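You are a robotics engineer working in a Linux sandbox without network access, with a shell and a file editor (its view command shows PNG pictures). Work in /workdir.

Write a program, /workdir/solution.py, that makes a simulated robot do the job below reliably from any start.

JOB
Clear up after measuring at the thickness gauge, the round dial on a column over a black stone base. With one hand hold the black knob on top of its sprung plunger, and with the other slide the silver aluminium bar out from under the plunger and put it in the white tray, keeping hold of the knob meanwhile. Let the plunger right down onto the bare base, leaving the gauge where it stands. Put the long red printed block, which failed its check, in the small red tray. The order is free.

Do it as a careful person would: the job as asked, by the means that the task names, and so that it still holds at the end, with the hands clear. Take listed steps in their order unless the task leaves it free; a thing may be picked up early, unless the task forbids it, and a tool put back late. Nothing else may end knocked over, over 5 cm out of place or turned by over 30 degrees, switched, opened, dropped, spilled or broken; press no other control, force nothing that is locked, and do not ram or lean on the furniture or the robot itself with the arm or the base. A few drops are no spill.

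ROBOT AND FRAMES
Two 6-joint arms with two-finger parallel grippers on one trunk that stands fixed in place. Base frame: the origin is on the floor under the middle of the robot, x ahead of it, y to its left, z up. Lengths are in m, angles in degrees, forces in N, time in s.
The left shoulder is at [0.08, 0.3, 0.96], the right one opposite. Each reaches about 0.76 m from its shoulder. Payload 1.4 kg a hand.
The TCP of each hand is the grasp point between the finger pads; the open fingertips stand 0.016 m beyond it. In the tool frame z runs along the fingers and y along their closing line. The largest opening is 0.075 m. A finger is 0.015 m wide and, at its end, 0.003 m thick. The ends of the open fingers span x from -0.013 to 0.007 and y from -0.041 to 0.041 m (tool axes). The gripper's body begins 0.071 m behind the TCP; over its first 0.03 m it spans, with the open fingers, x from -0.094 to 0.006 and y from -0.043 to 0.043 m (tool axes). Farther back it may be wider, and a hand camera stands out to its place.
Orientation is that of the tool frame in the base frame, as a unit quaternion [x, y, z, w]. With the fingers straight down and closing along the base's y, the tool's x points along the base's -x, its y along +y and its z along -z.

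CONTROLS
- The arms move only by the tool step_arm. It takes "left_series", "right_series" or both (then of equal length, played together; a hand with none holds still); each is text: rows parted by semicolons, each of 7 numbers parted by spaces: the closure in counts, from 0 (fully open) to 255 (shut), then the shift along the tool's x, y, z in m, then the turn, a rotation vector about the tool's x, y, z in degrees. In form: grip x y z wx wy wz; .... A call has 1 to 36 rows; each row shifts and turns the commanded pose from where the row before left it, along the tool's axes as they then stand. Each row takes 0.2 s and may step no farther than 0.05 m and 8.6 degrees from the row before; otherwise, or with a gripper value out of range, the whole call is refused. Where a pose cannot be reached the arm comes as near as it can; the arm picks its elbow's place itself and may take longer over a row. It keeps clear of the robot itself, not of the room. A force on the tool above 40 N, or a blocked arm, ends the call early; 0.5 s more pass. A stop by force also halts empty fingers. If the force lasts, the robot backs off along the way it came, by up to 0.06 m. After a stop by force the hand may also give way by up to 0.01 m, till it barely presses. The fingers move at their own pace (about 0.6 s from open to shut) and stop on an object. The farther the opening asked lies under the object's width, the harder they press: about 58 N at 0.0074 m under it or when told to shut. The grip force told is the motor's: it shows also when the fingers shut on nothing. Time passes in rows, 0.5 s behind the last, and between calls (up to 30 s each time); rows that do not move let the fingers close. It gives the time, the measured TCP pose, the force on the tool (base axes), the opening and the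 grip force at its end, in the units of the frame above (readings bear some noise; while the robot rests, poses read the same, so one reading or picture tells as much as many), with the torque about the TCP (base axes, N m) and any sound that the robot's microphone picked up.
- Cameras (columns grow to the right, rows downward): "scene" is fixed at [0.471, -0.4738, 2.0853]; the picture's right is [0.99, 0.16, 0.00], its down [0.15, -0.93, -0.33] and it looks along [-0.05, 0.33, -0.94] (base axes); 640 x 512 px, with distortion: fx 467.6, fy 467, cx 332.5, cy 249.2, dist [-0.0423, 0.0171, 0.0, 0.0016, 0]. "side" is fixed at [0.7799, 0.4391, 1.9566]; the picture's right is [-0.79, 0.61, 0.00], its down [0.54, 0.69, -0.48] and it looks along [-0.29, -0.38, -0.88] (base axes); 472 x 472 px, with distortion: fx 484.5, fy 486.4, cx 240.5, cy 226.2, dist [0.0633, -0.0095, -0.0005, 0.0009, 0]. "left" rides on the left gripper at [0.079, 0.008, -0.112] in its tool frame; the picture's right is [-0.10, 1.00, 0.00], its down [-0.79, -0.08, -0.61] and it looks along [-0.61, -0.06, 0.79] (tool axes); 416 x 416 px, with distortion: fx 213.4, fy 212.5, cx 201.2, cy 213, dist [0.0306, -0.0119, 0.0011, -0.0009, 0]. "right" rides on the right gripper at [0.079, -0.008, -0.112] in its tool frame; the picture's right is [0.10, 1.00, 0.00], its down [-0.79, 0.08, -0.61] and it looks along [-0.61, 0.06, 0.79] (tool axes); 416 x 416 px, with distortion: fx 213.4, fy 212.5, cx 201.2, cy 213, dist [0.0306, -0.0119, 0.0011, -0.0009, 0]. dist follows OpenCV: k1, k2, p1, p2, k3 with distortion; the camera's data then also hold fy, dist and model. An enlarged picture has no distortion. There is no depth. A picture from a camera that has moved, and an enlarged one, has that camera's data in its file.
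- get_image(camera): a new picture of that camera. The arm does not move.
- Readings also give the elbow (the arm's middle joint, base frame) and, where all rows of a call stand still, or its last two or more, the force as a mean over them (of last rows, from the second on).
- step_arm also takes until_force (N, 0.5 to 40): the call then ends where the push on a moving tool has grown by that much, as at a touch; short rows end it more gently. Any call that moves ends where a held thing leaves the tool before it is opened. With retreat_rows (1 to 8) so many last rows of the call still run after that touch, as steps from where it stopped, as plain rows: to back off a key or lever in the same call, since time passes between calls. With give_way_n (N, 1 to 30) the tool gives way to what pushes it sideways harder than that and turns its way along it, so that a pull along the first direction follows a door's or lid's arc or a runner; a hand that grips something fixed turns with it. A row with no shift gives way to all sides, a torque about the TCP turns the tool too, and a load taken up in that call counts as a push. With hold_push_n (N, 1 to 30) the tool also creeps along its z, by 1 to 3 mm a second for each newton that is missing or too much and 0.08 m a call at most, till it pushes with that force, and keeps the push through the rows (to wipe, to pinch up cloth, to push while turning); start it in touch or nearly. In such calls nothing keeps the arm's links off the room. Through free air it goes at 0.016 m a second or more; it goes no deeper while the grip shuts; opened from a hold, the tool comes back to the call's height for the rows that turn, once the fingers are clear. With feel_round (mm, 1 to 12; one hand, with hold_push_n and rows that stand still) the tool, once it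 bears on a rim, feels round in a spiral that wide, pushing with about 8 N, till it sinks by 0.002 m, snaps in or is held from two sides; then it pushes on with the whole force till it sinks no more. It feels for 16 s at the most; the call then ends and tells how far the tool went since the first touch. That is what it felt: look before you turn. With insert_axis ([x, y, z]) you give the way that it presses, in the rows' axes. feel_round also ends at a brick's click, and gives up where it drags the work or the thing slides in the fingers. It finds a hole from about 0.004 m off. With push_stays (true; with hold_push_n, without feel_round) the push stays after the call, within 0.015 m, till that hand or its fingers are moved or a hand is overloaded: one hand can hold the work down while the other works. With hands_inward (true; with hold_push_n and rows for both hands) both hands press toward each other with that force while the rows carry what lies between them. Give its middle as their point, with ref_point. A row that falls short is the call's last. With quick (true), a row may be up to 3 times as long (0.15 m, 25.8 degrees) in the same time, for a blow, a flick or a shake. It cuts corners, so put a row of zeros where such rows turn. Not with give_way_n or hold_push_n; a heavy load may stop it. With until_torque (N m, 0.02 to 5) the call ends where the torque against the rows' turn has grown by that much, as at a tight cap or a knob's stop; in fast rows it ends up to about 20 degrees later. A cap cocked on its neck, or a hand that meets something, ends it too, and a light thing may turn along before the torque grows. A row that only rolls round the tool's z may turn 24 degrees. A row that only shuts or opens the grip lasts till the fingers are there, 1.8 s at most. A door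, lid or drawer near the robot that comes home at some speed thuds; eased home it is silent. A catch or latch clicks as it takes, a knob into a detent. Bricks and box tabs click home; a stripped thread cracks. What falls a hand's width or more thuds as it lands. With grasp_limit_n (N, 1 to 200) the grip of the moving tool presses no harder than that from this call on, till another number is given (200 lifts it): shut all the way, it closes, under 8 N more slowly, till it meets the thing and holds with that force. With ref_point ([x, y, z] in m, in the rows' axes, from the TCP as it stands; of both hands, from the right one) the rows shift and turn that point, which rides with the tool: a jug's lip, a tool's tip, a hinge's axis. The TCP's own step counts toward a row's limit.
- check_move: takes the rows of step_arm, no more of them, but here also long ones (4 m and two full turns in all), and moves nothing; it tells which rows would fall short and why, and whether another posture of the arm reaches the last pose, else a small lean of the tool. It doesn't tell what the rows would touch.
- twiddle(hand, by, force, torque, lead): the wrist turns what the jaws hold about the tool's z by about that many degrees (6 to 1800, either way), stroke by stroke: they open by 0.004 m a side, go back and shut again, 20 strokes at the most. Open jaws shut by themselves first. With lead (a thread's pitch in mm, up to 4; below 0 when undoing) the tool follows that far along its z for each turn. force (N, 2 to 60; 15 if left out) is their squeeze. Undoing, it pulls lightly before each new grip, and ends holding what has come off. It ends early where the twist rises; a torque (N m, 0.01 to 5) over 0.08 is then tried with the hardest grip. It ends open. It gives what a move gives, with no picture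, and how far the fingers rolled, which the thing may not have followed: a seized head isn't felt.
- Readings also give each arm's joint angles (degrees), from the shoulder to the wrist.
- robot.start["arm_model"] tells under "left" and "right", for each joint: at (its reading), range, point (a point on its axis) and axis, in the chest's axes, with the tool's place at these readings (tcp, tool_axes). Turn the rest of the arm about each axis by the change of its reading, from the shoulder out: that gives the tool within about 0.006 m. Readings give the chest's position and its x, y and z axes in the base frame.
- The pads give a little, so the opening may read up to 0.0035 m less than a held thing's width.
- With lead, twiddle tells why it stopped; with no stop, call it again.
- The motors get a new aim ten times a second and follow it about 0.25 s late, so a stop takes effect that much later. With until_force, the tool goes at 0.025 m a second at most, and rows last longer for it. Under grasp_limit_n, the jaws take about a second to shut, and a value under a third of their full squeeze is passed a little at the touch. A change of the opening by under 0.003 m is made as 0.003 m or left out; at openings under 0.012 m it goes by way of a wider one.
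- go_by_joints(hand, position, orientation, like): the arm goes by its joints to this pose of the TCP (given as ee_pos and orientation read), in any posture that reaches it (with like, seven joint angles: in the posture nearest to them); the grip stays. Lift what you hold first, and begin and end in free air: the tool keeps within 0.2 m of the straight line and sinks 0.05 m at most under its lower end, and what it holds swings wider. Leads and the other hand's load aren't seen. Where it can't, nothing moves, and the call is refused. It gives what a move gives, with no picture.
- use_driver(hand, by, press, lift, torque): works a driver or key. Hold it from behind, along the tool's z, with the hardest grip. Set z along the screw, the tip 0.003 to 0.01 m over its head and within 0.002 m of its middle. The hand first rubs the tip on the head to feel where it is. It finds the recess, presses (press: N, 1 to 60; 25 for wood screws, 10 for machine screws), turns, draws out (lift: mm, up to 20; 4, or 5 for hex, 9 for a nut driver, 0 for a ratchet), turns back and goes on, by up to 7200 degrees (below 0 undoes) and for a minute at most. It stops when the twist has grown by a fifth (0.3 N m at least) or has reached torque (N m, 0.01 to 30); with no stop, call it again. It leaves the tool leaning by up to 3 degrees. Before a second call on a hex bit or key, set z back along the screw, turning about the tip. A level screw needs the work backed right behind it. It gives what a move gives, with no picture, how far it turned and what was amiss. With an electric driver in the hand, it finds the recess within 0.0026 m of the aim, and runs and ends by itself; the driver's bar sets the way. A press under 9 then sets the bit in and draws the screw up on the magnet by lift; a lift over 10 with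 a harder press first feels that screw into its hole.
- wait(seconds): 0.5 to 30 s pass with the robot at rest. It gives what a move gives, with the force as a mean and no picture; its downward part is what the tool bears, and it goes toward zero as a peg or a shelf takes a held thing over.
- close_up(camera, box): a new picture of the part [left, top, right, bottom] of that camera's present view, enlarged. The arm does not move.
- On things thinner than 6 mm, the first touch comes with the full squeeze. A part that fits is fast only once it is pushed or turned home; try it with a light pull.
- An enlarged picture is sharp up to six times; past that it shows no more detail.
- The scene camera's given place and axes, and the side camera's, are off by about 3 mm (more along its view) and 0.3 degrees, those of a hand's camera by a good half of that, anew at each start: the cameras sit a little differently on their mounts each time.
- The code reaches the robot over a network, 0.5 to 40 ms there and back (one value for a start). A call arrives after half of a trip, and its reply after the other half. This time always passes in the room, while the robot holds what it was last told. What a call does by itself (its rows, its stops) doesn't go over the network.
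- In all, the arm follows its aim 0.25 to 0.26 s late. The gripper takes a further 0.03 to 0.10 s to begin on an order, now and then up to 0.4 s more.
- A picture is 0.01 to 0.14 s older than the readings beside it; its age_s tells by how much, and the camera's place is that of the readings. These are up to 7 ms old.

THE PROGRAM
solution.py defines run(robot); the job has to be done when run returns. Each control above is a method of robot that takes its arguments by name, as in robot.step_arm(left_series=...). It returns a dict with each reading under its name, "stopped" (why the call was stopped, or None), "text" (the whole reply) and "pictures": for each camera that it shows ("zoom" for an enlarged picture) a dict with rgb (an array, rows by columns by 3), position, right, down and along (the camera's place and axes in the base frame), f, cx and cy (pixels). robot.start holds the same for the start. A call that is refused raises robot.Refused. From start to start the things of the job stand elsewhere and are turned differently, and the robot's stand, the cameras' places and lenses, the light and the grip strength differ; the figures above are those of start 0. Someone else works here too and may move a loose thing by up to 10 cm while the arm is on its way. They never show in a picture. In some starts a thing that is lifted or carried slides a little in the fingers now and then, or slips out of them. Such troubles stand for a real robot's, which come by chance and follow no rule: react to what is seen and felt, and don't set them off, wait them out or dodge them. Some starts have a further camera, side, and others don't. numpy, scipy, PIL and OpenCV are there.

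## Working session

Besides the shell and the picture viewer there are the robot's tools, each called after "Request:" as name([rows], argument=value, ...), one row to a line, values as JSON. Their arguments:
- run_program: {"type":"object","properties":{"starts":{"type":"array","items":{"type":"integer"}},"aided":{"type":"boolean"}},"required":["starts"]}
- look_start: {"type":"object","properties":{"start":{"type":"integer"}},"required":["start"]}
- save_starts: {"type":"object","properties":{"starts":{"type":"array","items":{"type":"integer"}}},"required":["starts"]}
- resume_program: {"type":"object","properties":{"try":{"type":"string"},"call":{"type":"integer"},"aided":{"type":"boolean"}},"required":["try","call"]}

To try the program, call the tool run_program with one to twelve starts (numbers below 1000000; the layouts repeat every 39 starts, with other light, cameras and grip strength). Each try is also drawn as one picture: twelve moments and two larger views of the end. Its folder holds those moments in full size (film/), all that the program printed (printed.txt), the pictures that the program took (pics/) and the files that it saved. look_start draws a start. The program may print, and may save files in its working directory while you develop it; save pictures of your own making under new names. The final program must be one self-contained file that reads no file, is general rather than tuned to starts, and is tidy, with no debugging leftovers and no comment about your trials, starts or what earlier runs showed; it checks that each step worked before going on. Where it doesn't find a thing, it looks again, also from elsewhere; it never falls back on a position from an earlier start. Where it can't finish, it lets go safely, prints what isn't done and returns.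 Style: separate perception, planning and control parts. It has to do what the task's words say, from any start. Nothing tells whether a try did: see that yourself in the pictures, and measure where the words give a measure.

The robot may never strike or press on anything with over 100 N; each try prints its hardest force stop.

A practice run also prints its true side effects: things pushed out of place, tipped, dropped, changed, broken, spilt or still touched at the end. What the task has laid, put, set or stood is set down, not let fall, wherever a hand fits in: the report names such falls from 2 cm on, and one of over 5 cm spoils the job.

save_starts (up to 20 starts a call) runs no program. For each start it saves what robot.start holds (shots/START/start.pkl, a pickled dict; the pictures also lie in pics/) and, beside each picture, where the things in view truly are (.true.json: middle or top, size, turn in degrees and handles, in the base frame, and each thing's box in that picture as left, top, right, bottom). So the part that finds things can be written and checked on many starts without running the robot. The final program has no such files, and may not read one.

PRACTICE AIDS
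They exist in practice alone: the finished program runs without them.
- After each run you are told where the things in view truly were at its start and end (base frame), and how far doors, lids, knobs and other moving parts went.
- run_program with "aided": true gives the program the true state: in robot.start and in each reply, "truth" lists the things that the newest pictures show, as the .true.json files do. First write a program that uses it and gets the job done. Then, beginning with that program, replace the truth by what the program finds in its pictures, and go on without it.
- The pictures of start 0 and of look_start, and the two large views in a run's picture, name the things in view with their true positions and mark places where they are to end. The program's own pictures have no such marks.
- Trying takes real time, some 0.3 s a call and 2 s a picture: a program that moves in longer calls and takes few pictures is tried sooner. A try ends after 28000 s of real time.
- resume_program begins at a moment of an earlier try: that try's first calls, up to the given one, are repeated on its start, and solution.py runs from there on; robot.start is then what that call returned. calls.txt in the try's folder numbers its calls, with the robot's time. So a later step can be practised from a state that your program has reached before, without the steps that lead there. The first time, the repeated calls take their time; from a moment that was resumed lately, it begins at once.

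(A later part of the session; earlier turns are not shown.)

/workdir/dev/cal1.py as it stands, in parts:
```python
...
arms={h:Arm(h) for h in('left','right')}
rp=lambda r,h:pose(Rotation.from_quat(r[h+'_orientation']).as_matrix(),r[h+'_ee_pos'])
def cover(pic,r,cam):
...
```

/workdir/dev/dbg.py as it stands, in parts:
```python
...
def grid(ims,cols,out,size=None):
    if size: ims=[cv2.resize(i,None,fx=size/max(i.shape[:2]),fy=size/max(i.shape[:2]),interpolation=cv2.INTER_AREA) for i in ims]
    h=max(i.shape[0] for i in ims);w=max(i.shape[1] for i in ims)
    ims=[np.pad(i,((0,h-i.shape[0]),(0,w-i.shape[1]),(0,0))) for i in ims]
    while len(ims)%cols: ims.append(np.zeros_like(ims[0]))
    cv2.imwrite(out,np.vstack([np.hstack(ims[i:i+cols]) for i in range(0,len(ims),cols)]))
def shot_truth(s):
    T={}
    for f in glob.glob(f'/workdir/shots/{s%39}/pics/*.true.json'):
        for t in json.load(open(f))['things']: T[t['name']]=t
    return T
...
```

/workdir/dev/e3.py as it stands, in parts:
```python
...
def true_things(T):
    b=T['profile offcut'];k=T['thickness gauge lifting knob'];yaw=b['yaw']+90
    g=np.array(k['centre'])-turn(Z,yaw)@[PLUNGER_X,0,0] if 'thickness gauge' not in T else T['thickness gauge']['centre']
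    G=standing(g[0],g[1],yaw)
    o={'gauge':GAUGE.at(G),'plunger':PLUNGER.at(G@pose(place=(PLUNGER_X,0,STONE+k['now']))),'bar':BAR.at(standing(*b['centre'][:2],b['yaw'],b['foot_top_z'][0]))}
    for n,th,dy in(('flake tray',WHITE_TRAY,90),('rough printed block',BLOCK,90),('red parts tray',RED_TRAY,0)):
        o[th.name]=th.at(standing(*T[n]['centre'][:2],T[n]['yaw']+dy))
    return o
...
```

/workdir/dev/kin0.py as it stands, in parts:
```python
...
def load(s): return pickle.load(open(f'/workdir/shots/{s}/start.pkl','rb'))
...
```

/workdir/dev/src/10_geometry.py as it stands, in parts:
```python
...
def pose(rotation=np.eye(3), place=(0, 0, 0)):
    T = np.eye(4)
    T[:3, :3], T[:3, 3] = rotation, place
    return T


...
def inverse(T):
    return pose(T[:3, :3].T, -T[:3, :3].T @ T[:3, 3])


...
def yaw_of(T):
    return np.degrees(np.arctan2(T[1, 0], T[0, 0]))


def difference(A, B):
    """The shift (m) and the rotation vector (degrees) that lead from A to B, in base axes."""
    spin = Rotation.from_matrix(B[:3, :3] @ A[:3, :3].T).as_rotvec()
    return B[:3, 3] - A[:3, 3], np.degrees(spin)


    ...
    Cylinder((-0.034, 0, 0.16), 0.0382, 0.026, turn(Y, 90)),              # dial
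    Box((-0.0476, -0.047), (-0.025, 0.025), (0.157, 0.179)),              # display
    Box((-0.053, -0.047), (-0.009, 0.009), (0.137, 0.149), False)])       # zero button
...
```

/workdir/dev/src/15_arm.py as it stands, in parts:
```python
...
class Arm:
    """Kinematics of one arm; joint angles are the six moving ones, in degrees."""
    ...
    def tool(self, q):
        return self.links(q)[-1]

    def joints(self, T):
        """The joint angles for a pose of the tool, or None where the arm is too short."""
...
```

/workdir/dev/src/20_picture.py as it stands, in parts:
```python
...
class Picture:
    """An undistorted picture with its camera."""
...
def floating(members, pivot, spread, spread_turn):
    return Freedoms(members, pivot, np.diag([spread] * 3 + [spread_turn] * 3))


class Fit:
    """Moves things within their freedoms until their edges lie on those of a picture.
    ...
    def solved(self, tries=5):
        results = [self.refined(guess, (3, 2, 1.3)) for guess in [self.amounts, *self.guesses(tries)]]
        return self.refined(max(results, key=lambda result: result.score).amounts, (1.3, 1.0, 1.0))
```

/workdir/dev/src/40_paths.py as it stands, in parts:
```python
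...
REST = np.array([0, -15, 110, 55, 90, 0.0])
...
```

```bash
cd /workdir; cat dev/src/40_paths.py dev/e3.py dev/dbg.py dev/cal1.py
```

```text
# ======================================================================================
# Planning: free space and paths
# ======================================================================================

CLUTTER = BENCH + 0.055            # all small things on the bench are lower than this
REST = np.array([0, -15, 110, 55, 90, 0.0])


class Space:
    """What an arm has to keep clear of: things, a level surface, and the other arm."""

    def __init__(self, things, level=BENCH, other=None):
        self.things, self.level = things, level
        self.other = None if other is None else other[other[:, 3] > 0]

    def gaps(self, spheres):
        centres, radii = spheres[:, :3], spheres[:, 3]
        gaps = centres[:, 2] - self.level
        for thing in self.things:
            near = np.linalg.norm(centres - thing.middle, axis=1) < np.linalg.norm(thing.size) / 2 + 0.1
            if near.any():
                gaps[near] = np.minimum(gaps[near], thing.distance(centres[near]))
        if self.other is not None:
            spans = np.linalg.norm(centres[:, None] - self.other[:, :3], axis=2) - self.other[:, 3]
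            gaps = np.minimum(gaps, spans.min(1))
        return gaps - radii

    def clearance(self, arm, q, hand):
        """The least distance of the arm from anything, its own upper links included."""
        spheres = arm.spheres(q, hand)
        own, links = spheres[:len(hand)], spheres[len(hand):len(hand) + 11]
        spans = np.linalg.norm(own[:, None, :3] - links[:, :3], axis=2) - links[:, 3] - own[:, 3:]
        return min(self.gaps(np.vstack([own, spheres[len(hand) + 3:]])).min(), spans.min() + 0.02)


def find_path(arm, start, goal, hand, space, margin=0.03):
    """Corner points of a free path in joint space, or None. Near its ends it may come as
    close to things as the ends themselves are."""
    ends = [(arm.tool(q), space.clearance(arm, q, hand)) for q in (start, goal)]

    def allowed(q):
        T = arm.tool(q)
        least = min(margin, *(gap - 0.003 + 0.15 * apart(T, end)[0] for end, gap in ends))
        return space.clearance(arm, q, hand) >= least

    def free(a, b):
        count = int(np.abs((b - a) * (1, 1, 1, 0.6, 0.5, 0.3)).max() / 2) + 2
        shares = np.linspace(0, 1, count + 1)[1:-1]
        return all(allowed(a + (b - a) * share) for share in shares[np.argsort(np.abs(shares - 0.5))])

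    def length(*corners):
        return sum(np.linalg.norm((b - a) * (1, 1, 1, 0.5, 0.4, 0.25)) for a, b in zip(corners, corners[1:]))

    if free(start, goal):
        return [start, goal]
    random = np.random.default_rng(0)
    vias = [REST]
    for _ in range(300):
        share = random.random()
        scatter = random.standard_normal(6) * (15, 20, 20, 20, 15, 15) * random.random()
        vias.append(np.clip(start + (goal - start) * share + scatter, JOINT_LOW + 8, JOINT_HIGH - 8))
    vias = sorted(filter(allowed, vias), key=lambda via: length(start, via, goal))[:80]
    first, last = [], []
    for via in vias:
        onward, back = free(via, goal), free(start, via)
        if onward and back:
            return [start, via, goal]
        first += [via] * back
        last += [via] * onward
    for a, b in sorted(itertools.product(first, last), key=lambda pair: length(start, *pair, goal))[:60]:
        if free(a, b):
            return [start, a, b, goal]
    return None


def eased(curve, shift_step, turn_step):
    """Poses along curve(0 to 1) in steps no longer than given, starting and ending softly."""
    shares = np.linspace(0, 1, 41)
    poses = [curve(share) for share in shares]
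    effort = [max(shift / shift_step, angle / turn_step) + 1e-6
              for shift, angle in itertools.starmap(apart, zip(poses, poses[1:]))]
    effort = np.concatenate([[0], np.cumsum(effort)])
    count = 1
    while True:
        speed = np.minimum(np.minimum(np.arange(count) + 1, count - np.arange(count)) / 3, 1)
        if speed.sum() >= effort[-1]:
            return [curve(share) for share in np.interp(np.cumsum(speed) / speed.sum() * effort[-1], effort, shares)]
        count += 1


import pickle
np.set_printoptions(precision=4,suppress=True,linewidth=170)
def true_things(T):
    b=T['profile offcut'];k=T['thickness gauge lifting knob'];yaw=b['yaw']+90
    g=np.array(k['centre'])-turn(Z,yaw)@[PLUNGER_X,0,0] if 'thickness gauge' not in T else T['thickness gauge']['centre']
    G=standing(g[0],g[1],yaw)
    o={'gauge':GAUGE.at(G),'plunger':PLUNGER.at(G@pose(place=(PLUNGER_X,0,STONE+k['now']))),'bar':BAR.at(standing(*b['centre'][:2],b['yaw'],b['foot_top_z'][0]))}
    for n,th,dy in(('flake tray',WHITE_TRAY,90),('rough printed block',BLOCK,90),('red parts tray',RED_TRAY,0)):
        o[th.name]=th.at(standing(*T[n]['centre'][:2],T[n]['yaw']+dy))
    return o
def run(robot):
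    TT={t['name']:t for t in robot.start['truth']};o=true_things(TT);log=[];S={'r':robot.start}
    arms={h:Arm(h) for h in('left','right')}
    rp=lambda h:pose(Rotation.from_quat(S['r'][h+'_orientation']).as_matrix(),S['r'][h+'_ee_pos'])
    aim={h:rp(h) for h in arms}
    def play(h,Ts):
        for i in range(0,len(Ts),36):
            rows=[]
            for B in Ts[i:i+36]:
                D=inverse(aim[h])@B;aim[h]=B
                rows.append('0 %.5f %.5f %.5f %.3f %.3f %.3f'%(*D[:3,3],*np.degrees(Rotation.from_matrix(D[:3,:3]).as_rotvec())))
            S['r']=robot.step_arm(**{h+'_series':';'.join(rows)})
            ex=[f'{a}: {b}' for a,b in S['r'].items() if a=='stopped' and b or 'reach' in a or 'sound' in a]
            if ex: print('  !!',ex)
    def go(h,q):
        A=arms[h];oth='left' if h=='right' else 'right'
        sp=Space(list(o.values()),CLUTTER,arms[oth].spheres(arms[oth].joints(rp(oth)),hand_spheres(OPEN)))
        path=find_path(A,A.joints(aim[h]),q,hand_spheres(OPEN),sp)
        if path is None: print('no path');return False
        Ts=[]
        for a,b in zip(path,path[1:]): Ts+=eased(lambda s:A.tool(a+(b-a)*s),0.04,7.5)
        play(h,Ts+[Ts[-1]]);return True
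    def keep(tag,h,r):
        log.append(dict(tag=tag,cam=h,r={k:v for k,v in S['r'].items() if k not in('truth','pictures')},pic=r['pictures']['zoom'],truth=r['truth']))
    def look(tag,h,T):
        q=arms[h].joints(T)
        if joint_room(q)<3: print(tag,'unreachable',q);return
        if Space(list(o.values())).clearance(arms[h],q,hand_spheres(OPEN))<0.018: print(tag,'tight');return
        if go(h,q): keep(tag,h,robot.close_up(camera=h,box=[0,0,416,416]));keep(tag+'2',h,robot.close_up(camera=h,box=[80,0,330,250]))
    for h in arms: go(h,REST)
    K=apply(o['plunger'].pose,KNOB_HEIGHT*Z);hd=lambda h,P:np.degrees(np.arctan2(*(P-arms[h].root)[1::-1]))
    B=apply(o['gauge'].pose,(-0.028,0.057,0.06));gy=yaw_of(o['gauge'].pose)
    R1=tool_rotation(hd('right',K),42);R2=tool_rotation(gy-90,37)
    for h,T in(('right',pose(R1,K-0.13*R1[:,2]-0.13*Z)),('left',pose(R2,B-0.07*R2[:,2]))):
        go(h,arms[h].joints(T));keep('a',h,robot.close_up(camera=h,box=[70,0,340,270]));log[-1]['aim']=aim[h]
        for ax in(Y,X,Z):
            for d in(3,3,3,3,-3,-3,-3,-3):
                N=shifted(aim[h],0.001*d*ax);play(h,[N,N]);keep('a',h,robot.close_up(camera=h,box=[70,0,340,270]));log[-1]['aim']=aim[h]
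        go(h,REST)
    pickle.dump((TT,log),open('e3.pkl','wb'))
import sys,json,glob,pickle,time,os
import numpy as np,cv2
np.set_printoptions(precision=4,suppress=True,linewidth=170)
def source(upto='99'):
    return ''.join(open(f).read() for f in sorted(glob.glob('/workdir/dev/src/*.py')) if os.path.basename(f)[:2]<=upto)
exec(compile(source(),'solution_src','exec'),globals())
def loadpic(f):
    f=f.rsplit('.',1)[0] if f.endswith(('.png','.json')) else f
    d=json.load(open(f+'.json'));d['rgb']=cv2.imread(f+'.png')[:,:,::-1].copy();return Picture(d)
def draw(pic,things,blockers=(),scale=2,im=None,col=(0,255,0)):
    if im is None:
        im=pic.rgb[:,:,::-1].copy();im[pic.covered>0]=(im[pic.covered>0]*0.7+np.array([70,30,0])).astype(np.uint8)
        im=cv2.resize(im,None,fx=scale,fy=scale,interpolation=cv2.INTER_CUBIC)
    if things:
        uv=Fit(pic,things,[],blockers).linearised(np.zeros(0),4)[0]
        for u,v in (uv+0.5)*scale-0.5: cv2.circle(im,(int(round(u*16)),int(round(v*16))),int(8*scale),col,-1,cv2.LINE_AA,4)
    return im
def grid(ims,cols,out,size=None):
    if size: ims=[cv2.resize(i,None,fx=size/max(i.shape[:2]),fy=size/max(i.shape[:2]),interpolation=cv2.INTER_AREA) for i in ims]
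    h=max(i.shape[0] for i in ims);w=max(i.shape[1] for i in ims)
    ims=[np.pad(i,((0,h-i.shape[0]),(0,w-i.shape[1]),(0,0))) for i in ims]
    while len(ims)%cols: ims.append(np.zeros_like(ims[0]))
    cv2.imwrite(out,np.vstack([np.hstack(ims[i:i+cols]) for i in range(0,len(ims),cols)]))
def shot_truth(s):
    T={}
    for f in glob.glob(f'/workdir/shots/{s%39}/pics/*.true.json'):
        for t in json.load(open(f))['things']: T[t['name']]=t
    return T
def true_things(T):
    b=T['profile offcut'];k=T['thickness gauge lifting knob'];yaw=b['yaw']+90
    g=np.array(k['centre'])-turn(Z,yaw)@[PLUNGER_X,0,0] if 'thickness gauge' not in T else T['thickness gauge']['centre']
    G=standing(g[0],g[1],yaw)
    o={'gauge':GAUGE.at(G),'plunger':PLUNGER.at(G@pose(place=(PLUNGER_X,0,STONE+k['now']))),'bar':BAR.at(standing(*b['centre'][:2],b['yaw'],b['foot_top_z'][0]))}
    for n,th,dy in(('flake tray',WHITE_TRAY,90),('rough printed block',BLOCK,90),('red parts tray',RED_TRAY,0)):
        o[th.name]=th.at(standing(*T[n]['centre'][:2],T[n]['yaw']+dy))
    return o
from dbg import *
arms={h:Arm(h) for h in('left','right')}
rp=lambda r,h:pose(Rotation.from_quat(r[h+'_orientation']).as_matrix(),r[h+'_ee_pos'])
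def cover(pic,r,cam):
    for h,A in arms.items():
        T=rp(r,h);w=r[h+'_grip_width']
        for sd in(-1,1):
            pic.fill(pic.covered,apply(T,finger_points(FINGER,w,sd)))
        S=np.vstack([np.hstack([apply(T,PALM[:,:3]),PALM[:,3:]])]+([np.hstack([apply(T,CAMERA_STALK[:,:3]),CAMERA_STALK[:,3:]]),A.link_spheres(A.joints(T))] if cam!=h else []))
        for s in S:
            d=pic.depth(s[:3])
            if d>0.03: cv2.circle(pic.covered,tuple(int(v) for v in pic.project(s[:3])),int((s[3]+(0.002 if cam==h else 0.008))*pic.f/d),1,-1)
    pic.covered=cv2.dilate(pic.covered,np.ones((7,7),np.uint8))
if __name__=='__main__':
  out=[];ims=[]
  for s in(0,2,5,36):
    TT,log=pickle.load(open(f'../runs/005_start{s}/e2.pkl','rb'));o=true_things(TT);last=None
    for e in log:
        tag,cam=e['tag'],e['cam']
        if tag=='full': continue
        p=Picture(e['pic']);cover(p,e['r'],cam)
        names=['gauge','plunger','bar'] if tag.rstrip('2') in('gauge','knob','bar') else [tag.rstrip('2')]
        th=[o[n] for n in names];m=range(len(th));bl=[v for k,v in o.items() if k not in names]
        if cam in arms:
            T=rp(e['r'],cam);fr=floating(m,T[:3,3],0.006,3)
        else: fr=floating(m,th[0].middle,0.008,0.5)
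        F=Fit(p,th,[fr],bl).solved()
        M=F.things[0].pose@inverse(th[0].pose)
        out.append((s,tag,cam,names,e,F.things,F.score))
        if cam in arms:
            Tt=inverse(M)@T;sh,sp=difference(T,Tt);q=arms[cam].joints(T);qt=arms[cam].joints(Tt)
            print(s,tag,cam,f'{F.score:.2f}',F.seen.sum(),np.round(sh*1000,1),np.round(sp@T[:3,:3],1),'q',np.round(q),'dq',None if qt is None else np.round(qt-q,1))
            if s in(0,36) and not tag.endswith('2'): ims.append(draw(p,F.things,bl,1))
  pickle.dump([(s,tag,cam,names,e,[t.pose for t in th],sc) for s,tag,cam,names,e,th,sc in out],open('/tmp/cal.pkl','wb'))
  grid(ims[:12],4,'../view/a.png')
```

```bash
cd /workdir/dev; export OMP_NUM_THREADS=1 OPENBLAS_NUM_THREADS=1
sed -i 's/Box((-0.0476, -0.047), (-0.025, 0.025), (0.157, 0.179)),              # display/Box((-0.0478, -0.047), (-0.0265, 0.0265), (0.16, 0.182)),             # display/' src/10_geometry.py
cat > a3.py <<'E'
from cal1 import *
TT,log=pickle.load(open('../runs/006_start8/e3.pkl','rb'));o=true_things(TT)
first={}
for e in log:
    cam=e['cam'];p=Picture(e['pic']);cover(p,e['r'],cam)
    names=['gauge','plunger','bar'];th=[o[n] for n in names];bl=[v for k,v in o.items() if k not in names]
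    T=rp(e['r'],cam)
    F=Fit(p,th,[floating(range(3),T[:3,3],0.006,3)],bl).solved(3)
    M=F.things[0].pose@inverse(th[0].pose);Tt=inverse(M)@T
    if cam not in first: first[cam]=(e['aim'],T,Tt);print(cam,'err',difference(T,Tt))
    a0,T0,t0=first[cam]
    print(cam,'%.2f'%F.score,'cmd',np.round(1000*difference(a0,e['aim'])[0],1),'read',np.round(1000*difference(T0,T)[0],1),np.round(difference(T0,T)[1],1),'true',np.round(1000*difference(t0,Tt)[0],1),np.round(difference(t0,Tt)[1],1),np.round(e['r'][cam+'_contact_force'],1))
E
python a3.py
```

```text
right err (array([-0.005 , -0.0004,  0.0002]), array([ 1.5913,  0.5589, -2.6185]))
right 0.55 cmd [0. 0. 0.] read [0. 0. 0.] [0. 0. 0.] true [0. 0. 0.] [0. 0. 0.] [-4.4 -4.  -3.6]
right 0.55 cmd [0. 3. 0.] read [ 0.1  2.6 -1. ] [-0.  -0.   0.1] true [ 0.1  1.9 -1.6] [0.1 0.  0.2] [-2.6 -3.3 -2.6]
right 0.56 cmd [0. 6. 0.] read [0.7 6.1 0.4] [ 0.1 -0.1  0.2] true [0.5 6.2 0.7] [-0.  -0.1  0.2] [-1.8 -2.5 -1.5]
right 0.57 cmd [0. 9. 0.] read [0.9 8.9 1. ] [ 0.2 -0.2  0. ] true [0.8 9.5 1.1] [ 0.  -0.1  0. ] [-3.6 -3.3 -2.4]
right 0.56 cmd [ 0. 12.  0.] read [ 1.5 12.   1.6] [ 0.2 -0.3  0. ] true [ 1.5 12.7  2. ] [-0.1 -0.2 -0.1] [-2.1 -2.6 -1.8]
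right 0.56 cmd [0. 9. 0.] read [ 2.3 10.6  1.6] [ 0.3 -0.3 -0.1] true [ 1.3 12.8  2. ] [-0.  -0.2 -0. ] [-1.4  0.2 -0.8]
right 0.57 cmd [0. 6. 0.] read [2.7 9.5 1.2] [ 0.3 -0.3 -0.1] true [ 1.1 11.8  1.3] [ 0.  -0.2  0. ] [1.5 1.9 2.7]
right 0.57 cmd [0. 3. 0.] read [ 3.3  6.8 -1.8] [ 0.   0.1 -0.1] true [ 1.8  8.7 -1.9] [-0.1  0.1 -0.1] [2.9 3.1 2.7]
right 0.56 cmd [0. 0. 0.] read [ 3.9  4.3 -1.4] [ 0.   0.1 -0.1] true [ 2.5  6.7 -1.8] [-0.1  0.   0. ] [2.7 3.7 2.6]
right 0.55 cmd [3. 0. 0.] read [ 5.2  2.7 -1.4] [ 0.   0.1 -0.1] true [ 3.5  4.2 -1.8] [ 0.  0. -0.] [-0.3  2.   0. ]
right 0.56 cmd [6. 0. 0.] read [ 6.2  1.5 -1.4] [ 0.   0.1 -0.1] true [ 4.8  3.1 -1.8] [0.  0.  0.1] [-3.1 -1.  -2.8]
right 0.57 cmd [9. 0. 0.] read [8.6 1.5 1. ] [ 0.2 -0.2 -0.2] true [7.  3.1 1.2] [ 0.1 -0.2 -0.1] [-3.8 -1.6 -2.3]
right 0.57 cmd [12.  0.  0.] read [12.3  1.   1.6] [ 0.3 -0.3 -0.2] true [11.2  2.7  1.3] [ 0.3 -0.3  0. ] [-4.  -1.1 -2.6]
right 0.56 cmd [9. 0. 0.] read [12.   1.2  1.8] [ 0.3 -0.4 -0.1] true [11.4  2.8  1.5] [ 0.2 -0.4  0.1] [-0.9  0.2 -0.9]
right 0.56 cmd [6. 0. 0.] read [10.8  2.2  1.5] [ 0.4 -0.4 -0. ] true [11.   2.6  0.8] [ 0.3 -0.4 -0. ] [3.  1.2 2.3]
right 0.56 cmd [3. 0. 0.] read [ 8.4  1.3 -2.2] [-0.1  0.1  0.1] true [ 8.9  1.4 -2.6] [-0.1  0.1  0.1] [4.  1.2 1.7]
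right 0.57 cmd [0. 0. 0.] read [ 5.1  1.3 -1.7] [-0.1  0.1  0.2] true [ 5.1  1.4 -2.4] [-0.2  0.   0.3] [ 2.8 -0.1 -0.1]
right 0.57 cmd [0. 0. 3.] read [ 4.3  0.5 -2.3] [-0.2  0.3  0.2] true [ 4.6  0.7 -2.8] [-0.3  0.4  0.3] [ 0.6 -0.5 -1.3]
right 0.56 cmd [0. 0. 6.] read [4.  1.4 1.8] [-0.1  0.1  0.2] true [4.  1.2 1.2] [-0.1  0.   0.3] [ 0.  -1.4 -2.3]
right 0.56 cmd [0. 0. 9.] read [3.6 1.4 5.5] [ 0.1 -0.1  0.3] true [3.7 1.6 5.2] [-0.  -0.1  0.3] [-1.2 -1.1 -2.3]
right 0.57 cmd [ 0.  0. 12.] read [3.5 1.2 9.2] [ 0.1 -0.1  0.3] true [3.3 1.1 8.7] [-0.  -0.2  0.3] [-0.7 -1.5 -2.3]
right 0.57 cmd [0. 0. 9.] read [3.6 1.4 9.1] [ 0.2 -0.2  0.3] true [3.6 1.2 8.6] [ 0.1 -0.3  0.4] [2.4 0.9 1.9]
right 0.56 cmd [0. 0. 6.] read [3.1 1.1 4.8] [-0.2  0.2  0.3] true [2.9 0.8 4.2] [-0.3  0.1  0.4] [2.4 0.5 1.7]
right 0.56 cmd [0. 0. 3.] read [3.5 1.4 2.1] [-0.2  0.2  0.3] true [3.4 1.5 1.8] [-0.3  0.2  0.3] [3.6 1.9 2. ]
right 0.56 cmd [0. 0. 0.] read [ 3.1  1.1 -2.7] [-0.2  0.3  0.3] true [ 3.3  1.4 -2.9] [-0.4  0.4  0.3] [2.6 1.6 3. ]
left err (array([-0.0045,  0.0038, -0.0023]), array([1.5959, 5.8511, 3.0379]))
left 0.65 cmd [0. 0. 0.] read [0. 0. 0.] [0. 0. 0.] true [0. 0. 0.] [0. 0. 0.] [-5.9 -0.2 -1.6]
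left 0.64 cmd [0. 3. 0.] read [-0.6  1.3 -0.5] [ 0.1  0.1 -0.3] true [-1.4  0.4 -0.7] [ 0.   0.2 -0.3] [-5.7 -0.3 -2.1]
left 0.65 cmd [0. 6. 0.] read [-0.9  2.9 -0.5] [ 0.1  0.2 -0.5] true [-2.2  0.5 -0.7] [ 0.   0.2 -0.7] [-6.4 -0.9 -1.1]
left 0.66 cmd [0. 9. 0.] read [-1.   6.1 -0.2] [ 0.2  0.2 -0.4] true [-2.3  3.8 -0.2] [ 0.1  0.2 -0.6] [-6.  -1.1 -1.4]
left 0.67 cmd [ 0. 12.  0.] read [-0.5  8.9 -0.5] [ 0.2  0.1 -0.4] true [-2.1  6.5 -0.7] [ 0.1  0.2 -0.6] [-7.2 -2.7 -1.5]
left 0.65 cmd [0. 9. 0.] read [-0.4  7.9  0.1] [ 0.3  0.1 -0.4] true [-1.  7. -0.] [ 0.2  0.1 -0.6] [-3.9  0.2 -0.4]
left 0.66 cmd [0. 6. 0.] read [0.8 6.5 0.2] [ 0.1 -0.1 -0.4] true [0.1 6.6 0. ] [ 0.  -0.1 -0.3] [-0.4 -0.1  0.2]
left 0.65 cmd [0. 3. 0.] read [1.1 3.9 0.4] [ 0.1 -0.1 -0.4] true [0.6 4.  0.1] [ 0.  -0.1 -0.2] [-0.2  0.2  1.4]
left 0.68 cmd [0. 0. 0.] read [ 1.7  0.6 -0.1] [ 0.  -0.2 -0.4] true [ 1.7  0.8 -0.3] [-0.1 -0.2 -0.3] [-0.5 -0.2  0.7]
left 0.66 cmd [3. 0. 0.] read [ 3.7  0.7 -0.3] [ 0.  -0.2 -0.4] true [ 3.4  0.8 -0.4] [ 0.  -0.1 -0.3] [-2.4  1.6 -0.5]
left 0.67 cmd [6. 0. 0.] read [ 6.   0.4 -0.8] [ 0.  -0.2 -0.4] true [ 5.6  0.4 -0.9] [-0.  -0.2 -0.3] [-6.2  0.  -0.6]
left 0.64 cmd [9. 0. 0.] read [10.   0.1 -1.2] [ 0.  -0.2 -0.4] true [ 9.3 -0.6 -1.5] [ 0.  -0.2 -0.1] [-6.6  0.4 -1.3]
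left 0.65 cmd [12.  0.  0.] read [12.3 -0.2 -0.9] [ 0.  -0.3 -0.3] true [12.  -0.6 -1.1] [ 0.1 -0.4 -0.2] [-6.2 -0.8 -1.7]
left 0.65 cmd [9. 0. 0.] read [12.3 -0.4 -0.7] [ 0.  -0.3 -0.3] true [12.  -0.8 -1.2] [ 0.1 -0.4 -0.2] [1.4 0.7 0.8]
left 0.69 cmd [6. 0. 0.] read [  7.    0.  -10.1] [ 0.2  1.3 -0.4] true [  6.5  -0.  -11. ] [ 0.2  1.4 -0.2] [5.9 0.3 1.4]
left 0.67 cmd [3. 0. 0.] read [ 5.3  0.1 -8.3] [ 0.1  1.1 -0.4] true [ 4.9  0.3 -8.8] [ 0.2  1.2 -0.2] [6.  0.  1.1]
left 0.68 cmd [0. 0. 0.] read [ 1.7  0.4 -8.7] [ 0.1  1.1 -0.4] true [ 1.2  0.6 -9.5] [ 0.2  1.2 -0.2] [6.6 0.7 0.7]
left 0.67 cmd [0. 0. 3.] read [ 1.2  0.2 -8.7] [ 0.2  1.3 -0.4] true [ 0.6  0.2 -9.4] [ 0.2  1.3 -0.2] [-1.1  0.  -1.2]
left 0.68 cmd [0. 0. 6.] read [ 1.3  0.4 -5.4] [ 0.1  1.2 -0.3] true [ 0.7  0.2 -6.2] [ 0.1  1.2 -0.1] [-2.1  0.  -2.9]
left 0.68 cmd [0. 0. 9.] read [ 1.1  0.1 -2.7] [ 0.1  1.2 -0.3] true [ 0.8  0.2 -3.5] [ 0.1  1.3 -0.2] [-0.3 -0.4 -2.3]
left 0.64 cmd [ 0.  0. 12.] read [ 1.7 -0.3  1.1] [ 0.1  1.1 -0.2] true [ 1.2 -0.2  0.3] [ 0.1  1.1 -0.3] [-0.1  0.9 -2.2]
left 0.66 cmd [0. 0. 9.] read [ 2.  -0.3  1.1] [ 0.1  1.  -0.3] true [ 1.6 -0.1  0.5] [ 0.1  1.1 -0.4] [2.2 1.1 0.7]
left 0.67 cmd [0. 0. 6.] read [ 1.2 -0.2 -2.2] [ 0.1  1.2 -0.3] true [ 0.6 -0.6 -2.8] [ 0.1  1.3 -0.2] [5.8 1.8 0.8]
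left 0.67 cmd [0. 0. 3.] read [ 1.7 -0.2 -4.4] [ 0.1  1.  -0.3] true [ 0.8 -0.4 -5.3] [-0.   1.1 -0.1] [5.7 0.5 0.6]
left 0.68 cmd [0. 0. 0.] read [ 1.8  0.3 -6.9] [ 0.1  1.1 -0.2] true [ 1.1 -0.  -7.6] [ 0.2  1.1 -0.2] [ 5.2  0.4 -0.3]
```

```bash
cd /workdir/dev; export OMP_NUM_THREADS=1 OPENBLAS_NUM_THREADS=1
cat > a4.py <<'E'
from cal1 import *
TT,log=pickle.load(open('../runs/006_start8/e3.pkl','rb'));o=true_things(TT)
first={}
for e in log:
    cam=e['cam'];A=arms[cam]
    qc=A.joints(e['aim']);qr=A.joints(rp(e['r'],cam))
    if cam not in first: first[cam]=qc;print(qc)
    print(cam,'cmd',np.round(qc-first[cam],2),'read',np.round(qr-first[cam],2),'cmd-read',np.round(qc-qr,2))
E
python a4.py | sed 's/  */ /g'
```

```text
[37.0582 7.6653 84.0042 40.3305 90. -0. ]
right cmd [0. 0. 0. 0. 0. 0.] read [ 0. -0.25 0.11 0.62 0.05 0.09] cmd-read [-0. 0.25 -0.11 -0.62 -0.05 -0.09]
right cmd [ 0.38 0.41 -0.47 0.06 0.28 0.26] read [ 0.32 0.08 -0.05 0.46 0.23 0.21] cmd-read [ 0.06 0.33 -0.42 -0.4 0.05 0.05]
right cmd [ 0.76 0.83 -0.95 0.13 0.57 0.51] read [ 0.67 0.58 -0.84 0.58 0.41 0.44] cmd-read [ 0.09 0.24 -0.11 -0.45 0.15 0.07]
right cmd [ 1.14 1.25 -1.44 0.2 0.84 0.76] read [ 1.03 0.94 -1.32 0.59 0.76 0.76] cmd-read [ 0.11 0.31 -0.11 -0.39 0.09 -0. ]
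right cmd [ 1.51 1.67 -1.94 0.28 1.12 1.01] read [ 1.37 1.43 -1.97 0.66 1.05 0.98] cmd-read [ 0.14 0.25 0.03 -0.38 0.07 0.03]
right cmd [ 1.14 1.25 -1.44 0.2 0.84 0.76] read [ 1.13 1.36 -1.88 0.62 0.91 0.91] cmd-read [ 0.01 -0.11 0.44 -0.42 -0.07 -0.15]
right cmd [ 0.76 0.83 -0.95 0.13 0.57 0.51] read [ 0.95 1.25 -1.67 0.51 0.78 0.79] cmd-read [-0.19 -0.43 0.72 -0.38 -0.21 -0.28]
right cmd [ 0.38 0.41 -0.47 0.06 0.28 0.26] read [ 0.56 1.21 -1.17 0.47 0.51 0.6 ] cmd-read [-0.18 -0.8 0.7 -0.41 -0.23 -0.34]
right cmd [0. 0. 0. 0. 0. 0.] read [ 0.19 0.99 -1.01 0.53 0.24 0.35] cmd-read [-0.19 -0.99 1.01 -0.53 -0.24 -0.35]
right cmd [-0.29 0.54 -0.62 0.08 -0.21 -0.19] read [-0.14 1.01 -1.03 0.53 -0. 0.13] cmd-read [-0.15 -0.47 0.41 -0.45 -0.21 -0.32]
right cmd [-0.57 1.09 -1.25 0.17 -0.43 -0.38] read [-0.39 1.03 -1.05 0.53 -0.18 -0.04] cmd-read [-0.18 0.06 -0.2 -0.37 -0.24 -0.34]
right cmd [-0.85 1.64 -1.9 0.26 -0.63 -0.57] read [-0.58 1.36 -1.84 0.73 -0.23 -0.13] cmd-read [-0.28 0.28 -0.06 -0.47 -0.41 -0.44]
right cmd [-1.13 2.19 -2.55 0.36 -0.84 -0.76] read [-1.02 1.84 -2.44 0.68 -0.64 -0.43] cmd-read [-0.11 0.35 -0.11 -0.31 -0.2 -0.33]
right cmd [-0.85 1.64 -1.9 0.26 -0.63 -0.57] read [-0.96 1.75 -2.32 0.57 -0.61 -0.5 ] cmd-read [ 0.11 -0.11 0.43 -0.31 -0.03 -0.07]
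right cmd [-0.57 1.09 -1.25 0.17 -0.43 -0.38] read [-0.77 1.62 -2.08 0.42 -0.57 -0.33] cmd-read [ 0.2 -0.53 0.83 -0.26 0.14 -0.05]
right cmd [-0.29 0.54 -0.62 0.08 -0.21 -0.19] read [-0.66 1.44 -1.4 0.55 -0.52 -0.44] cmd-read [ 0.37 -0.9 0.78 -0.47 0.3 0.25]
right cmd [0. 0. 0. 0. 0. 0.] read [-0.35 0.88 -0.87 0.6 -0.34 -0.33] cmd-read [ 0.35 -0.88 0.87 -0.6 0.34 0.33]
right cmd [ 0. 0.15 -0.87 0.72 0. 0. ] read [-0.41 0.81 -0.8 0.84 -0.43 -0.31] cmd-read [ 0.41 -0.66 -0.07 -0.12 0.43 0.31]
right cmd [ 0. 0.31 -1.75 1.44 0. 0. ] read [-0.24 0.87 -1.67 1.41 -0.25 -0.25] cmd-read [ 0.24 -0.56 -0.08 0.03 0.25 0.25]
right cmd [ 0. 0.48 -2.65 2.17 0. 0. ] read [-0.22 0.74 -2.22 1.81 -0.29 -0.26] cmd-read [ 0.22 -0.26 -0.43 0.36 0.29 0.26]
right cmd [ 0. 0.66 -3.56 2.9 0. 0. ] read [-0.23 0.91 -3.28 2.71 -0.3 -0.27] cmd-read [ 0.23 -0.25 -0.28 0.2 0.3 0.27]
right cmd [ 0. 0.48 -2.65 2.17 0. 0. ] read [-0.26 0.78 -3.01 2.38 -0.4 -0.29] cmd-read [ 0.26 -0.31 0.36 -0.21 0.4 0.29]
right cmd [ 0. 0.31 -1.75 1.44 0. 0. ] read [-0.21 0.93 -2.51 2.3 -0.31 -0.32] cmd-read [ 0.21 -0.62 0.76 -0.86 0.31 0.32]
right cmd [ 0. 0.15 -0.87 0.72 0. 0. ] read [-0.21 0.9 -1.84 1.67 -0.31 -0.32] cmd-read [ 0.21 -0.75 0.97 -0.95 0.31 0.32]
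right cmd [0. 0. 0. 0. 0. 0.] read [-0.23 0.67 -0.55 0.74 -0.34 -0.29] cmd-read [ 0.23 -0.67 0.55 -0.74 0.34 0.29]
[ 6.5515 37.7412 65.6225 68.0264 37.4937 -79.1959]
left cmd [0. 0. 0. 0. 0. 0.] read [-0.21 -0.91 0.79 -0.4 0.33 0.28] cmd-read [ 0.21 0.91 -0.79 0.4 -0.33 -0.28]
left cmd [-0.38 0.08 -0.16 0.57 -0.06 -0.62] read [-0.36 -0.65 0.42 0.39 0.33 -0.38] cmd-read [-0.02 0.73 -0.58 0.18 -0.38 -0.24]
left cmd [-0.77 0.17 -0.33 1.15 -0.11 -1.25] read [-0.56 -0.37 -0.08 1.28 0.29 -1.18] cmd-read [-0.21 0.54 -0.24 -0.14 -0.4 -0.07]
left cmd [-1.15 0.27 -0.5 1.73 -0.16 -1.88] read [-0.95 -0.47 -0.02 1.61 0.34 -1.53] cmd-read [-0.21 0.74 -0.48 0.12 -0.49 -0.36]
left cmd [-1.54 0.37 -0.69 2.32 -0.2 -2.51] read [-1.31 -0.21 -0.42 2.26 0.32 -2.23] cmd-read [-0.23 0.58 -0.27 0.05 -0.52 -0.28]
left cmd [-1.15 0.27 -0.5 1.73 -0.16 -1.88] read [-1.15 -0.32 -0.4 2.06 0.42 -1.94] cmd-read [-0. 0.59 -0.11 -0.33 -0.58 0.06]
left cmd [-0.77 0.17 -0.33 1.15 -0.11 -1.25] read [-1.04 -0.21 -0.5 1.69 0.28 -1.72] cmd-read [ 0.27 0.38 0.18 -0.54 -0.38 0.47]
left cmd [-0.38 0.08 -0.16 0.57 -0.06 -0.62] read [-0.71 -0.21 -0.54 1.29 0.32 -1.19] cmd-read [ 0.32 0.29 0.38 -0.72 -0.38 0.56]
left cmd [0. 0. 0. 0. 0. 0.] read [-0.32 -0.21 -0.34 0.52 0.28 -0.6 ] cmd-read [ 0.32 0.21 0.34 -0.52 -0.28 0.6 ]
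left cmd [-0.04 0.85 -1.4 0.61 -0.01 -0.07] read [-0.35 0.32 -1.19 0.83 0.31 -0.54] cmd-read [ 0.31 0.53 -0.21 -0.22 -0.32 0.47]
left cmd [-0.09 1.72 -2.85 1.24 -0.01 -0.14] read [-0.36 1. -2.19 1.2 0.27 -0.66] cmd-read [ 0.27 0.71 -0.65 0.04 -0.28 0.52]
left cmd [-0.13 2.61 -4.33 1.89 -0.02 -0.21] read [-0.36 2.13 -3.99 1.83 0.31 -0.56] cmd-read [ 0.23 0.47 -0.34 0.06 -0.33 0.34]
left cmd [-0.17 3.51 -5.86 2.57 -0.03 -0.28] read [-0.35 2.58 -4.8 1.94 0.34 -0.42] cmd-read [ 0.18 0.93 -1.06 0.63 -0.37 0.14]
left cmd [-0.13 2.61 -4.33 1.89 -0.02 -0.21] read [-0.32 2.58 -4.84 1.95 0.34 -0.38] cmd-read [ 0.19 0.02 0.51 -0.06 -0.36 0.17]
left cmd [-0.09 1.72 -2.85 1.24 -0.01 -0.14] read [-0.31 2.72 -3.06 1.7 0.31 -0.46] cmd-read [ 0.22 -1. 0.22 -0.46 -0.32 0.32]
left cmd [-0.04 0.85 -1.4 0.61 -0.01 -0.07] read [-0.3 2.04 -2.32 1.44 0.29 -0.45] cmd-read [ 0.26 -1.19 0.91 -0.83 -0.3 0.38]
left cmd [0. 0. 0. 0. 0. 0.] read [-0.29 1.02 -0.53 0.65 0.29 -0.43] cmd-read [ 0.29 -1.02 0.53 -0.65 -0.29 0.43]
left cmd [ 0. 0.01 -0.7 0.69 0. 0. ] read [-0.26 1.06 -0.61 0.83 0.31 -0.37] cmd-read [ 0.26 -1.04 -0.09 -0.15 -0.31 0.37]
left cmd [ 0. 0.03 -1.42 1.38 0. 0. ] read [-0.3 0.98 -1.2 1.42 0.25 -0.37] cmd-read [ 0.3 -0.95 -0.21 -0.04 -0.25 0.37]
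left cmd [ 0. 0.06 -2.15 2.09 0. 0. ] read [-0.26 0.93 -1.72 1.95 0.25 -0.31] cmd-read [ 0.26 -0.86 -0.42 0.14 -0.25 0.31]
left cmd [ 0. 0.11 -2.9 2.8 0. 0. ] read [-0.21 0.9 -2.53 2.48 0.29 -0.12] cmd-read [ 0.21 -0.79 -0.37 0.31 -0.29 0.12]
left cmd [ 0. 0.06 -2.15 2.09 0. 0. ] read [-0.23 1.02 -2.71 2.62 0.24 -0.25] cmd-read [ 0.23 -0.95 0.57 -0.53 -0.24 0.25]
left cmd [ 0. 0.03 -1.42 1.38 0. 0. ] read [-0.22 0.95 -1.87 2.03 0.26 -0.25] cmd-read [ 0.22 -0.92 0.46 -0.64 -0.26 0.25]
left cmd [ 0. 0.01 -0.7 0.69 0. 0. ] read [-0.24 0.9 -1.26 1.3 0.24 -0.26] cmd-read [ 0.24 -0.88 0.56 -0.61 -0.24 0.26]
left cmd [0. 0. 0. 0. 0. 0.] read [-0.29 0.9 -0.72 0.77 0.28 -0.24] cmd-read [ 0.29 -0.9 0.72 -0.77 -0.28 0.24]
```

```bash
cd /workdir/dev; export OMP_NUM_THREADS=1 OPENBLAS_NUM_THREADS=1
cat > v1.py <<'E'
from cal1 import *
ims=[]
for s in (0,5):
    TT,log=pickle.load(open(f'../runs/005_start{s}/e2.pkl','rb'))
    print([(e['tag'],e['cam']) for e in log])
    e=[e for e in log if e['tag']=='full' and e['cam']=='scene'][0]
    ims.append(Picture(e['pic']).rgb[:,:,::-1])
grid(ims,2,'../view/a.png')
for s in range(39):
    r=pickle.load(open(f'../shots/{s}/start.pkl','rb'));o=true_things(shot_truth(s))
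    f=lambda n:'%.2f %.2f %4.0f'%(*o[n].pose[:2,3],(yaw_of(o[n].pose)+90)%180-90)
    print(s,'side' in r['pictures'],np.round(r['right_ee_pos'],2) if abs(r['right_ee_pos'][1]+0.3)>0.02 else '',np.round(r['left_ee_pos'],2) if abs(r['left_ee_pos'][1]-0.3)>0.02 else '','G',f('gauge'),'W',f('white tray'),'B',f('block'),'R',f('red tray'))
print(r['pictures']['scene'].keys())
print(Arm('left').tool(REST))
E
python v1.py
```

```text
[('full', 'scene'), ('gauge', 'scene'), ('white tray', 'scene'), ('block', 'scene'), ('red tray', 'scene'), ('full', 'side'), ('gauge', 'side'), ('white tray', 'side'), ('block', 'side'), ('red tray', 'side'), ('knob', 'right'), ('knob2', 'right'), ('knob', 'right'), ('knob2', 'right'), ('knob', 'right'), ('knob2', 'right'), ('knob', 'right'), ('knob2', 'right'), ('block', 'right'), ('block2', 'right'), ('block', 'right'), ('block2', 'right'), ('red tray', 'right'), ('red tray2', 'right'), ('bar', 'left'), ('bar2', 'left'), ('bar', 'left'), ('bar2', 'left'), ('bar', 'left'), ('bar2', 'left'), ('white tray', 'left'), ('white tray2', 'left'), ('white tray', 'left'), ('white tray2', 'left')]
[('full', 'scene'), ('gauge', 'scene'), ('white tray', 'scene'), ('block', 'scene'), ('red tray', 'scene'), ('full', 'side'), ('gauge', 'side'), ('white tray', 'side'), ('block', 'side'), ('red tray', 'side'), ('knob', 'right'), ('knob2', 'right'), ('knob', 'right'), ('knob2', 'right'), ('knob', 'right'), ('knob2', 'right'), ('knob', 'right'), ('knob2', 'right'), ('block', 'right'), ('block2', 'right'), ('block', 'right'), ('block2', 'right'), ('red tray', 'right'), ('red tray2', 'right'), ('red tray', 'right'), ('red tray2', 'right'), ('bar', 'left'), ('bar2', 'left'), ('bar', 'left'), ('bar2', 'left'), ('white tray', 'left'), ('white tray2', 'left'), ('white tray',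 'left'), ('white tray2', 'left')]
0 True   G 0.53 -0.02    0 W 0.56 0.31   75 B 0.49 -0.33   83 R 0.59 -0.49  -69
1 True   G 0.58 0.03    0 W 0.58 0.29   17 B 0.62 -0.09  -45 R 0.73 -0.28  -67
2 True   G 0.53 -0.02    0 W 0.59 0.20  -12 B 0.63 -0.28    1 R 0.61 -0.41  -64
3 True   G 0.53 -0.02    0 W 0.55 0.26   29 B 0.67 -0.24  -83 R 0.53 -0.37    4
4 True   G 0.58 -0.32    0 W 0.70 -0.15   67 B 0.62 -0.59  -18 R 0.62 -0.71    0
5 True   G 0.53 0.08    0 W 0.56 0.30   63 B 0.57 -0.28   90 R 0.48 -0.32   -6
6 True   G 0.53 0.08    0 W 0.56 0.28   78 B 0.51 -0.08   48 R 0.60 -0.39   51
7 True [ 0.19 -0.63  0.89]  G 0.53 -0.37    0 W 0.66 -0.22   87 B 0.67 -0.59  -54 R 0.60 -0.72   16
8 True   G 0.53 0.03    0 W 0.59 0.23   29 B 0.53 -0.16   16 R 0.59 -0.38  -69
9 True   G 0.53 0.03    0 W 0.60 0.24   61 B 0.59 -0.21   70 R 0.54 -0.46   17
10 True   G 0.54 -0.35  -45 W 0.77 -0.24  -15 B 0.34 -0.53   16 R 0.39 -0.69  -16
11 True   G 0.53 0.03    0 W 0.63 0.21   57 B 0.61 -0.09  -43 R 0.57 -0.40  -78
12 True   G 0.53 0.03    0 W 0.64 0.35   12 B 0.55 -0.21  -90 R 0.54 -0.36   -6
13 True   G 0.68 -0.42  -45 W 0.83 -0.24  -19 B 0.41 -0.68  -49 R 0.51 -0.79  -47
14 True   G 0.53 -0.02    0 W 0.53 0.32   15 B 0.58 -0.21    8 R 0.56 -0.47  -13
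15 True   G 0.53 0.08    0 W 0.53 0.38  -22 B 0.64 -0.09  -60 R 0.55 -0.33  -75
16 True   G 0.58 0.08    0 W 0.56 0.40   17 B 0.58 -0.19   49 R 0.70 -0.20   77
17 True [ 0.19 -0.63  0.88]  G 0.63 -0.37    0 W 0.66 -0.07    9 B 0.70 -0.66  -67 R 0.59 -0.74  -63
18 True   G 0.53 0.03    0 W 0.68 0.19   88 B 0.56 -0.16  -42 R 0.61 -0.27  -57
19 True   G 0.53 -0.02    0 W 0.58 0.24    6 B 0.65 -0.35   74 R 0.61 -0.25   15
20 True   G 0.53 0.03    0 W 0.56 0.39   79 B 0.54 -0.24   58 R 0.53 -0.35   56
21 True   G 0.53 0.03    0 W 0.55 0.41    7 B 0.68 -0.14   11 R 0.67 -0.32  -20
22 True   G 0.58 0.03    0 W 0.68 0.37   28 B 0.56 -0.16   23 R 0.64 -0.41  -54
23 True   G 0.58 0.03    0 W 0.64 0.37  -86 B 0.65 -0.21   24 R 0.70 -0.38  -12
24 True   G 0.58 0.03    0 W 0.62 0.22   53 B 0.60 -0.15    4 R 0.66 -0.43  -35
25 True   G 0.53 0.03    0 W 0.54 0.34   34 B 0.49 -0.17   67 R 0.64 -0.26   -7
26 True   G 0.53 -0.02    0 W 0.52 0.28   62 B 0.58 -0.22  -59 R 0.62 -0.40  -16
27 True   G 0.58 0.03    0 W 0.62 0.29   40 B 0.59 -0.23   13 R 0.67 -0.43  -56
28 True   G 0.53 -0.02    0 W 0.58 0.31   -8 B 0.55 -0.22  -76 R 0.61 -0.42   84
29 True   G 0.53 0.08    0 W 0.66 0.25   29 B 0.57 -0.14  -12 R 0.61 -0.35   -8
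30 True   G 0.61 -0.28  -45 W 0.78 -0.09   -7 B 0.53 -0.52   43 R 0.31 -0.62   -9
31 True   G 0.53 0.03    0 W 0.54 0.30   15 B 0.48 -0.32  -76 R 0.61 -0.31   12
32 True   G 0.58 -0.32    0 W 0.61 -0.04   21 B 0.55 -0.51  -53 R 0.65 -0.71   24
33 True   G 0.53 0.03    0 W 0.62 0.26  -29 B 0.53 -0.29  -57 R 0.59 -0.42  -66
34 True   G 0.53 -0.02    0 W 0.62 0.28  -78 B 0.61 -0.18   74 R 0.62 -0.38   60
35 True   G 0.58 0.08    0 W 0.55 0.23  -83 B 0.55 -0.21  -63 R 0.61 -0.42  -89
36 True   G 0.58 0.08    0 W 0.68 0.42    3 B 0.73 -0.18  -30 R 0.66 -0.31  -65
37 True   G 0.53 0.03    0 W 0.54 0.39   21 B 0.55 -0.16  -13 R 0.51 -0.45   14
38 True   G 0.58 -0.02    0 W 0.67 0.29   11 B 0.72 -0.26   50 R 0.69 -0.37  -20
dict_keys(['position', 'right', 'down', 'along', 'f', 'cx', 'cy', 'fy', 'dist', 'model', 'age_s', 'rgb'])
[[-0.866   0.      0.5     0.343 ]
 [ 0.      1.      0.      0.3   ]
 [-0.5     0.     -0.866   1.0233]
 [ 0.      0.      0.      1.    ]]
```

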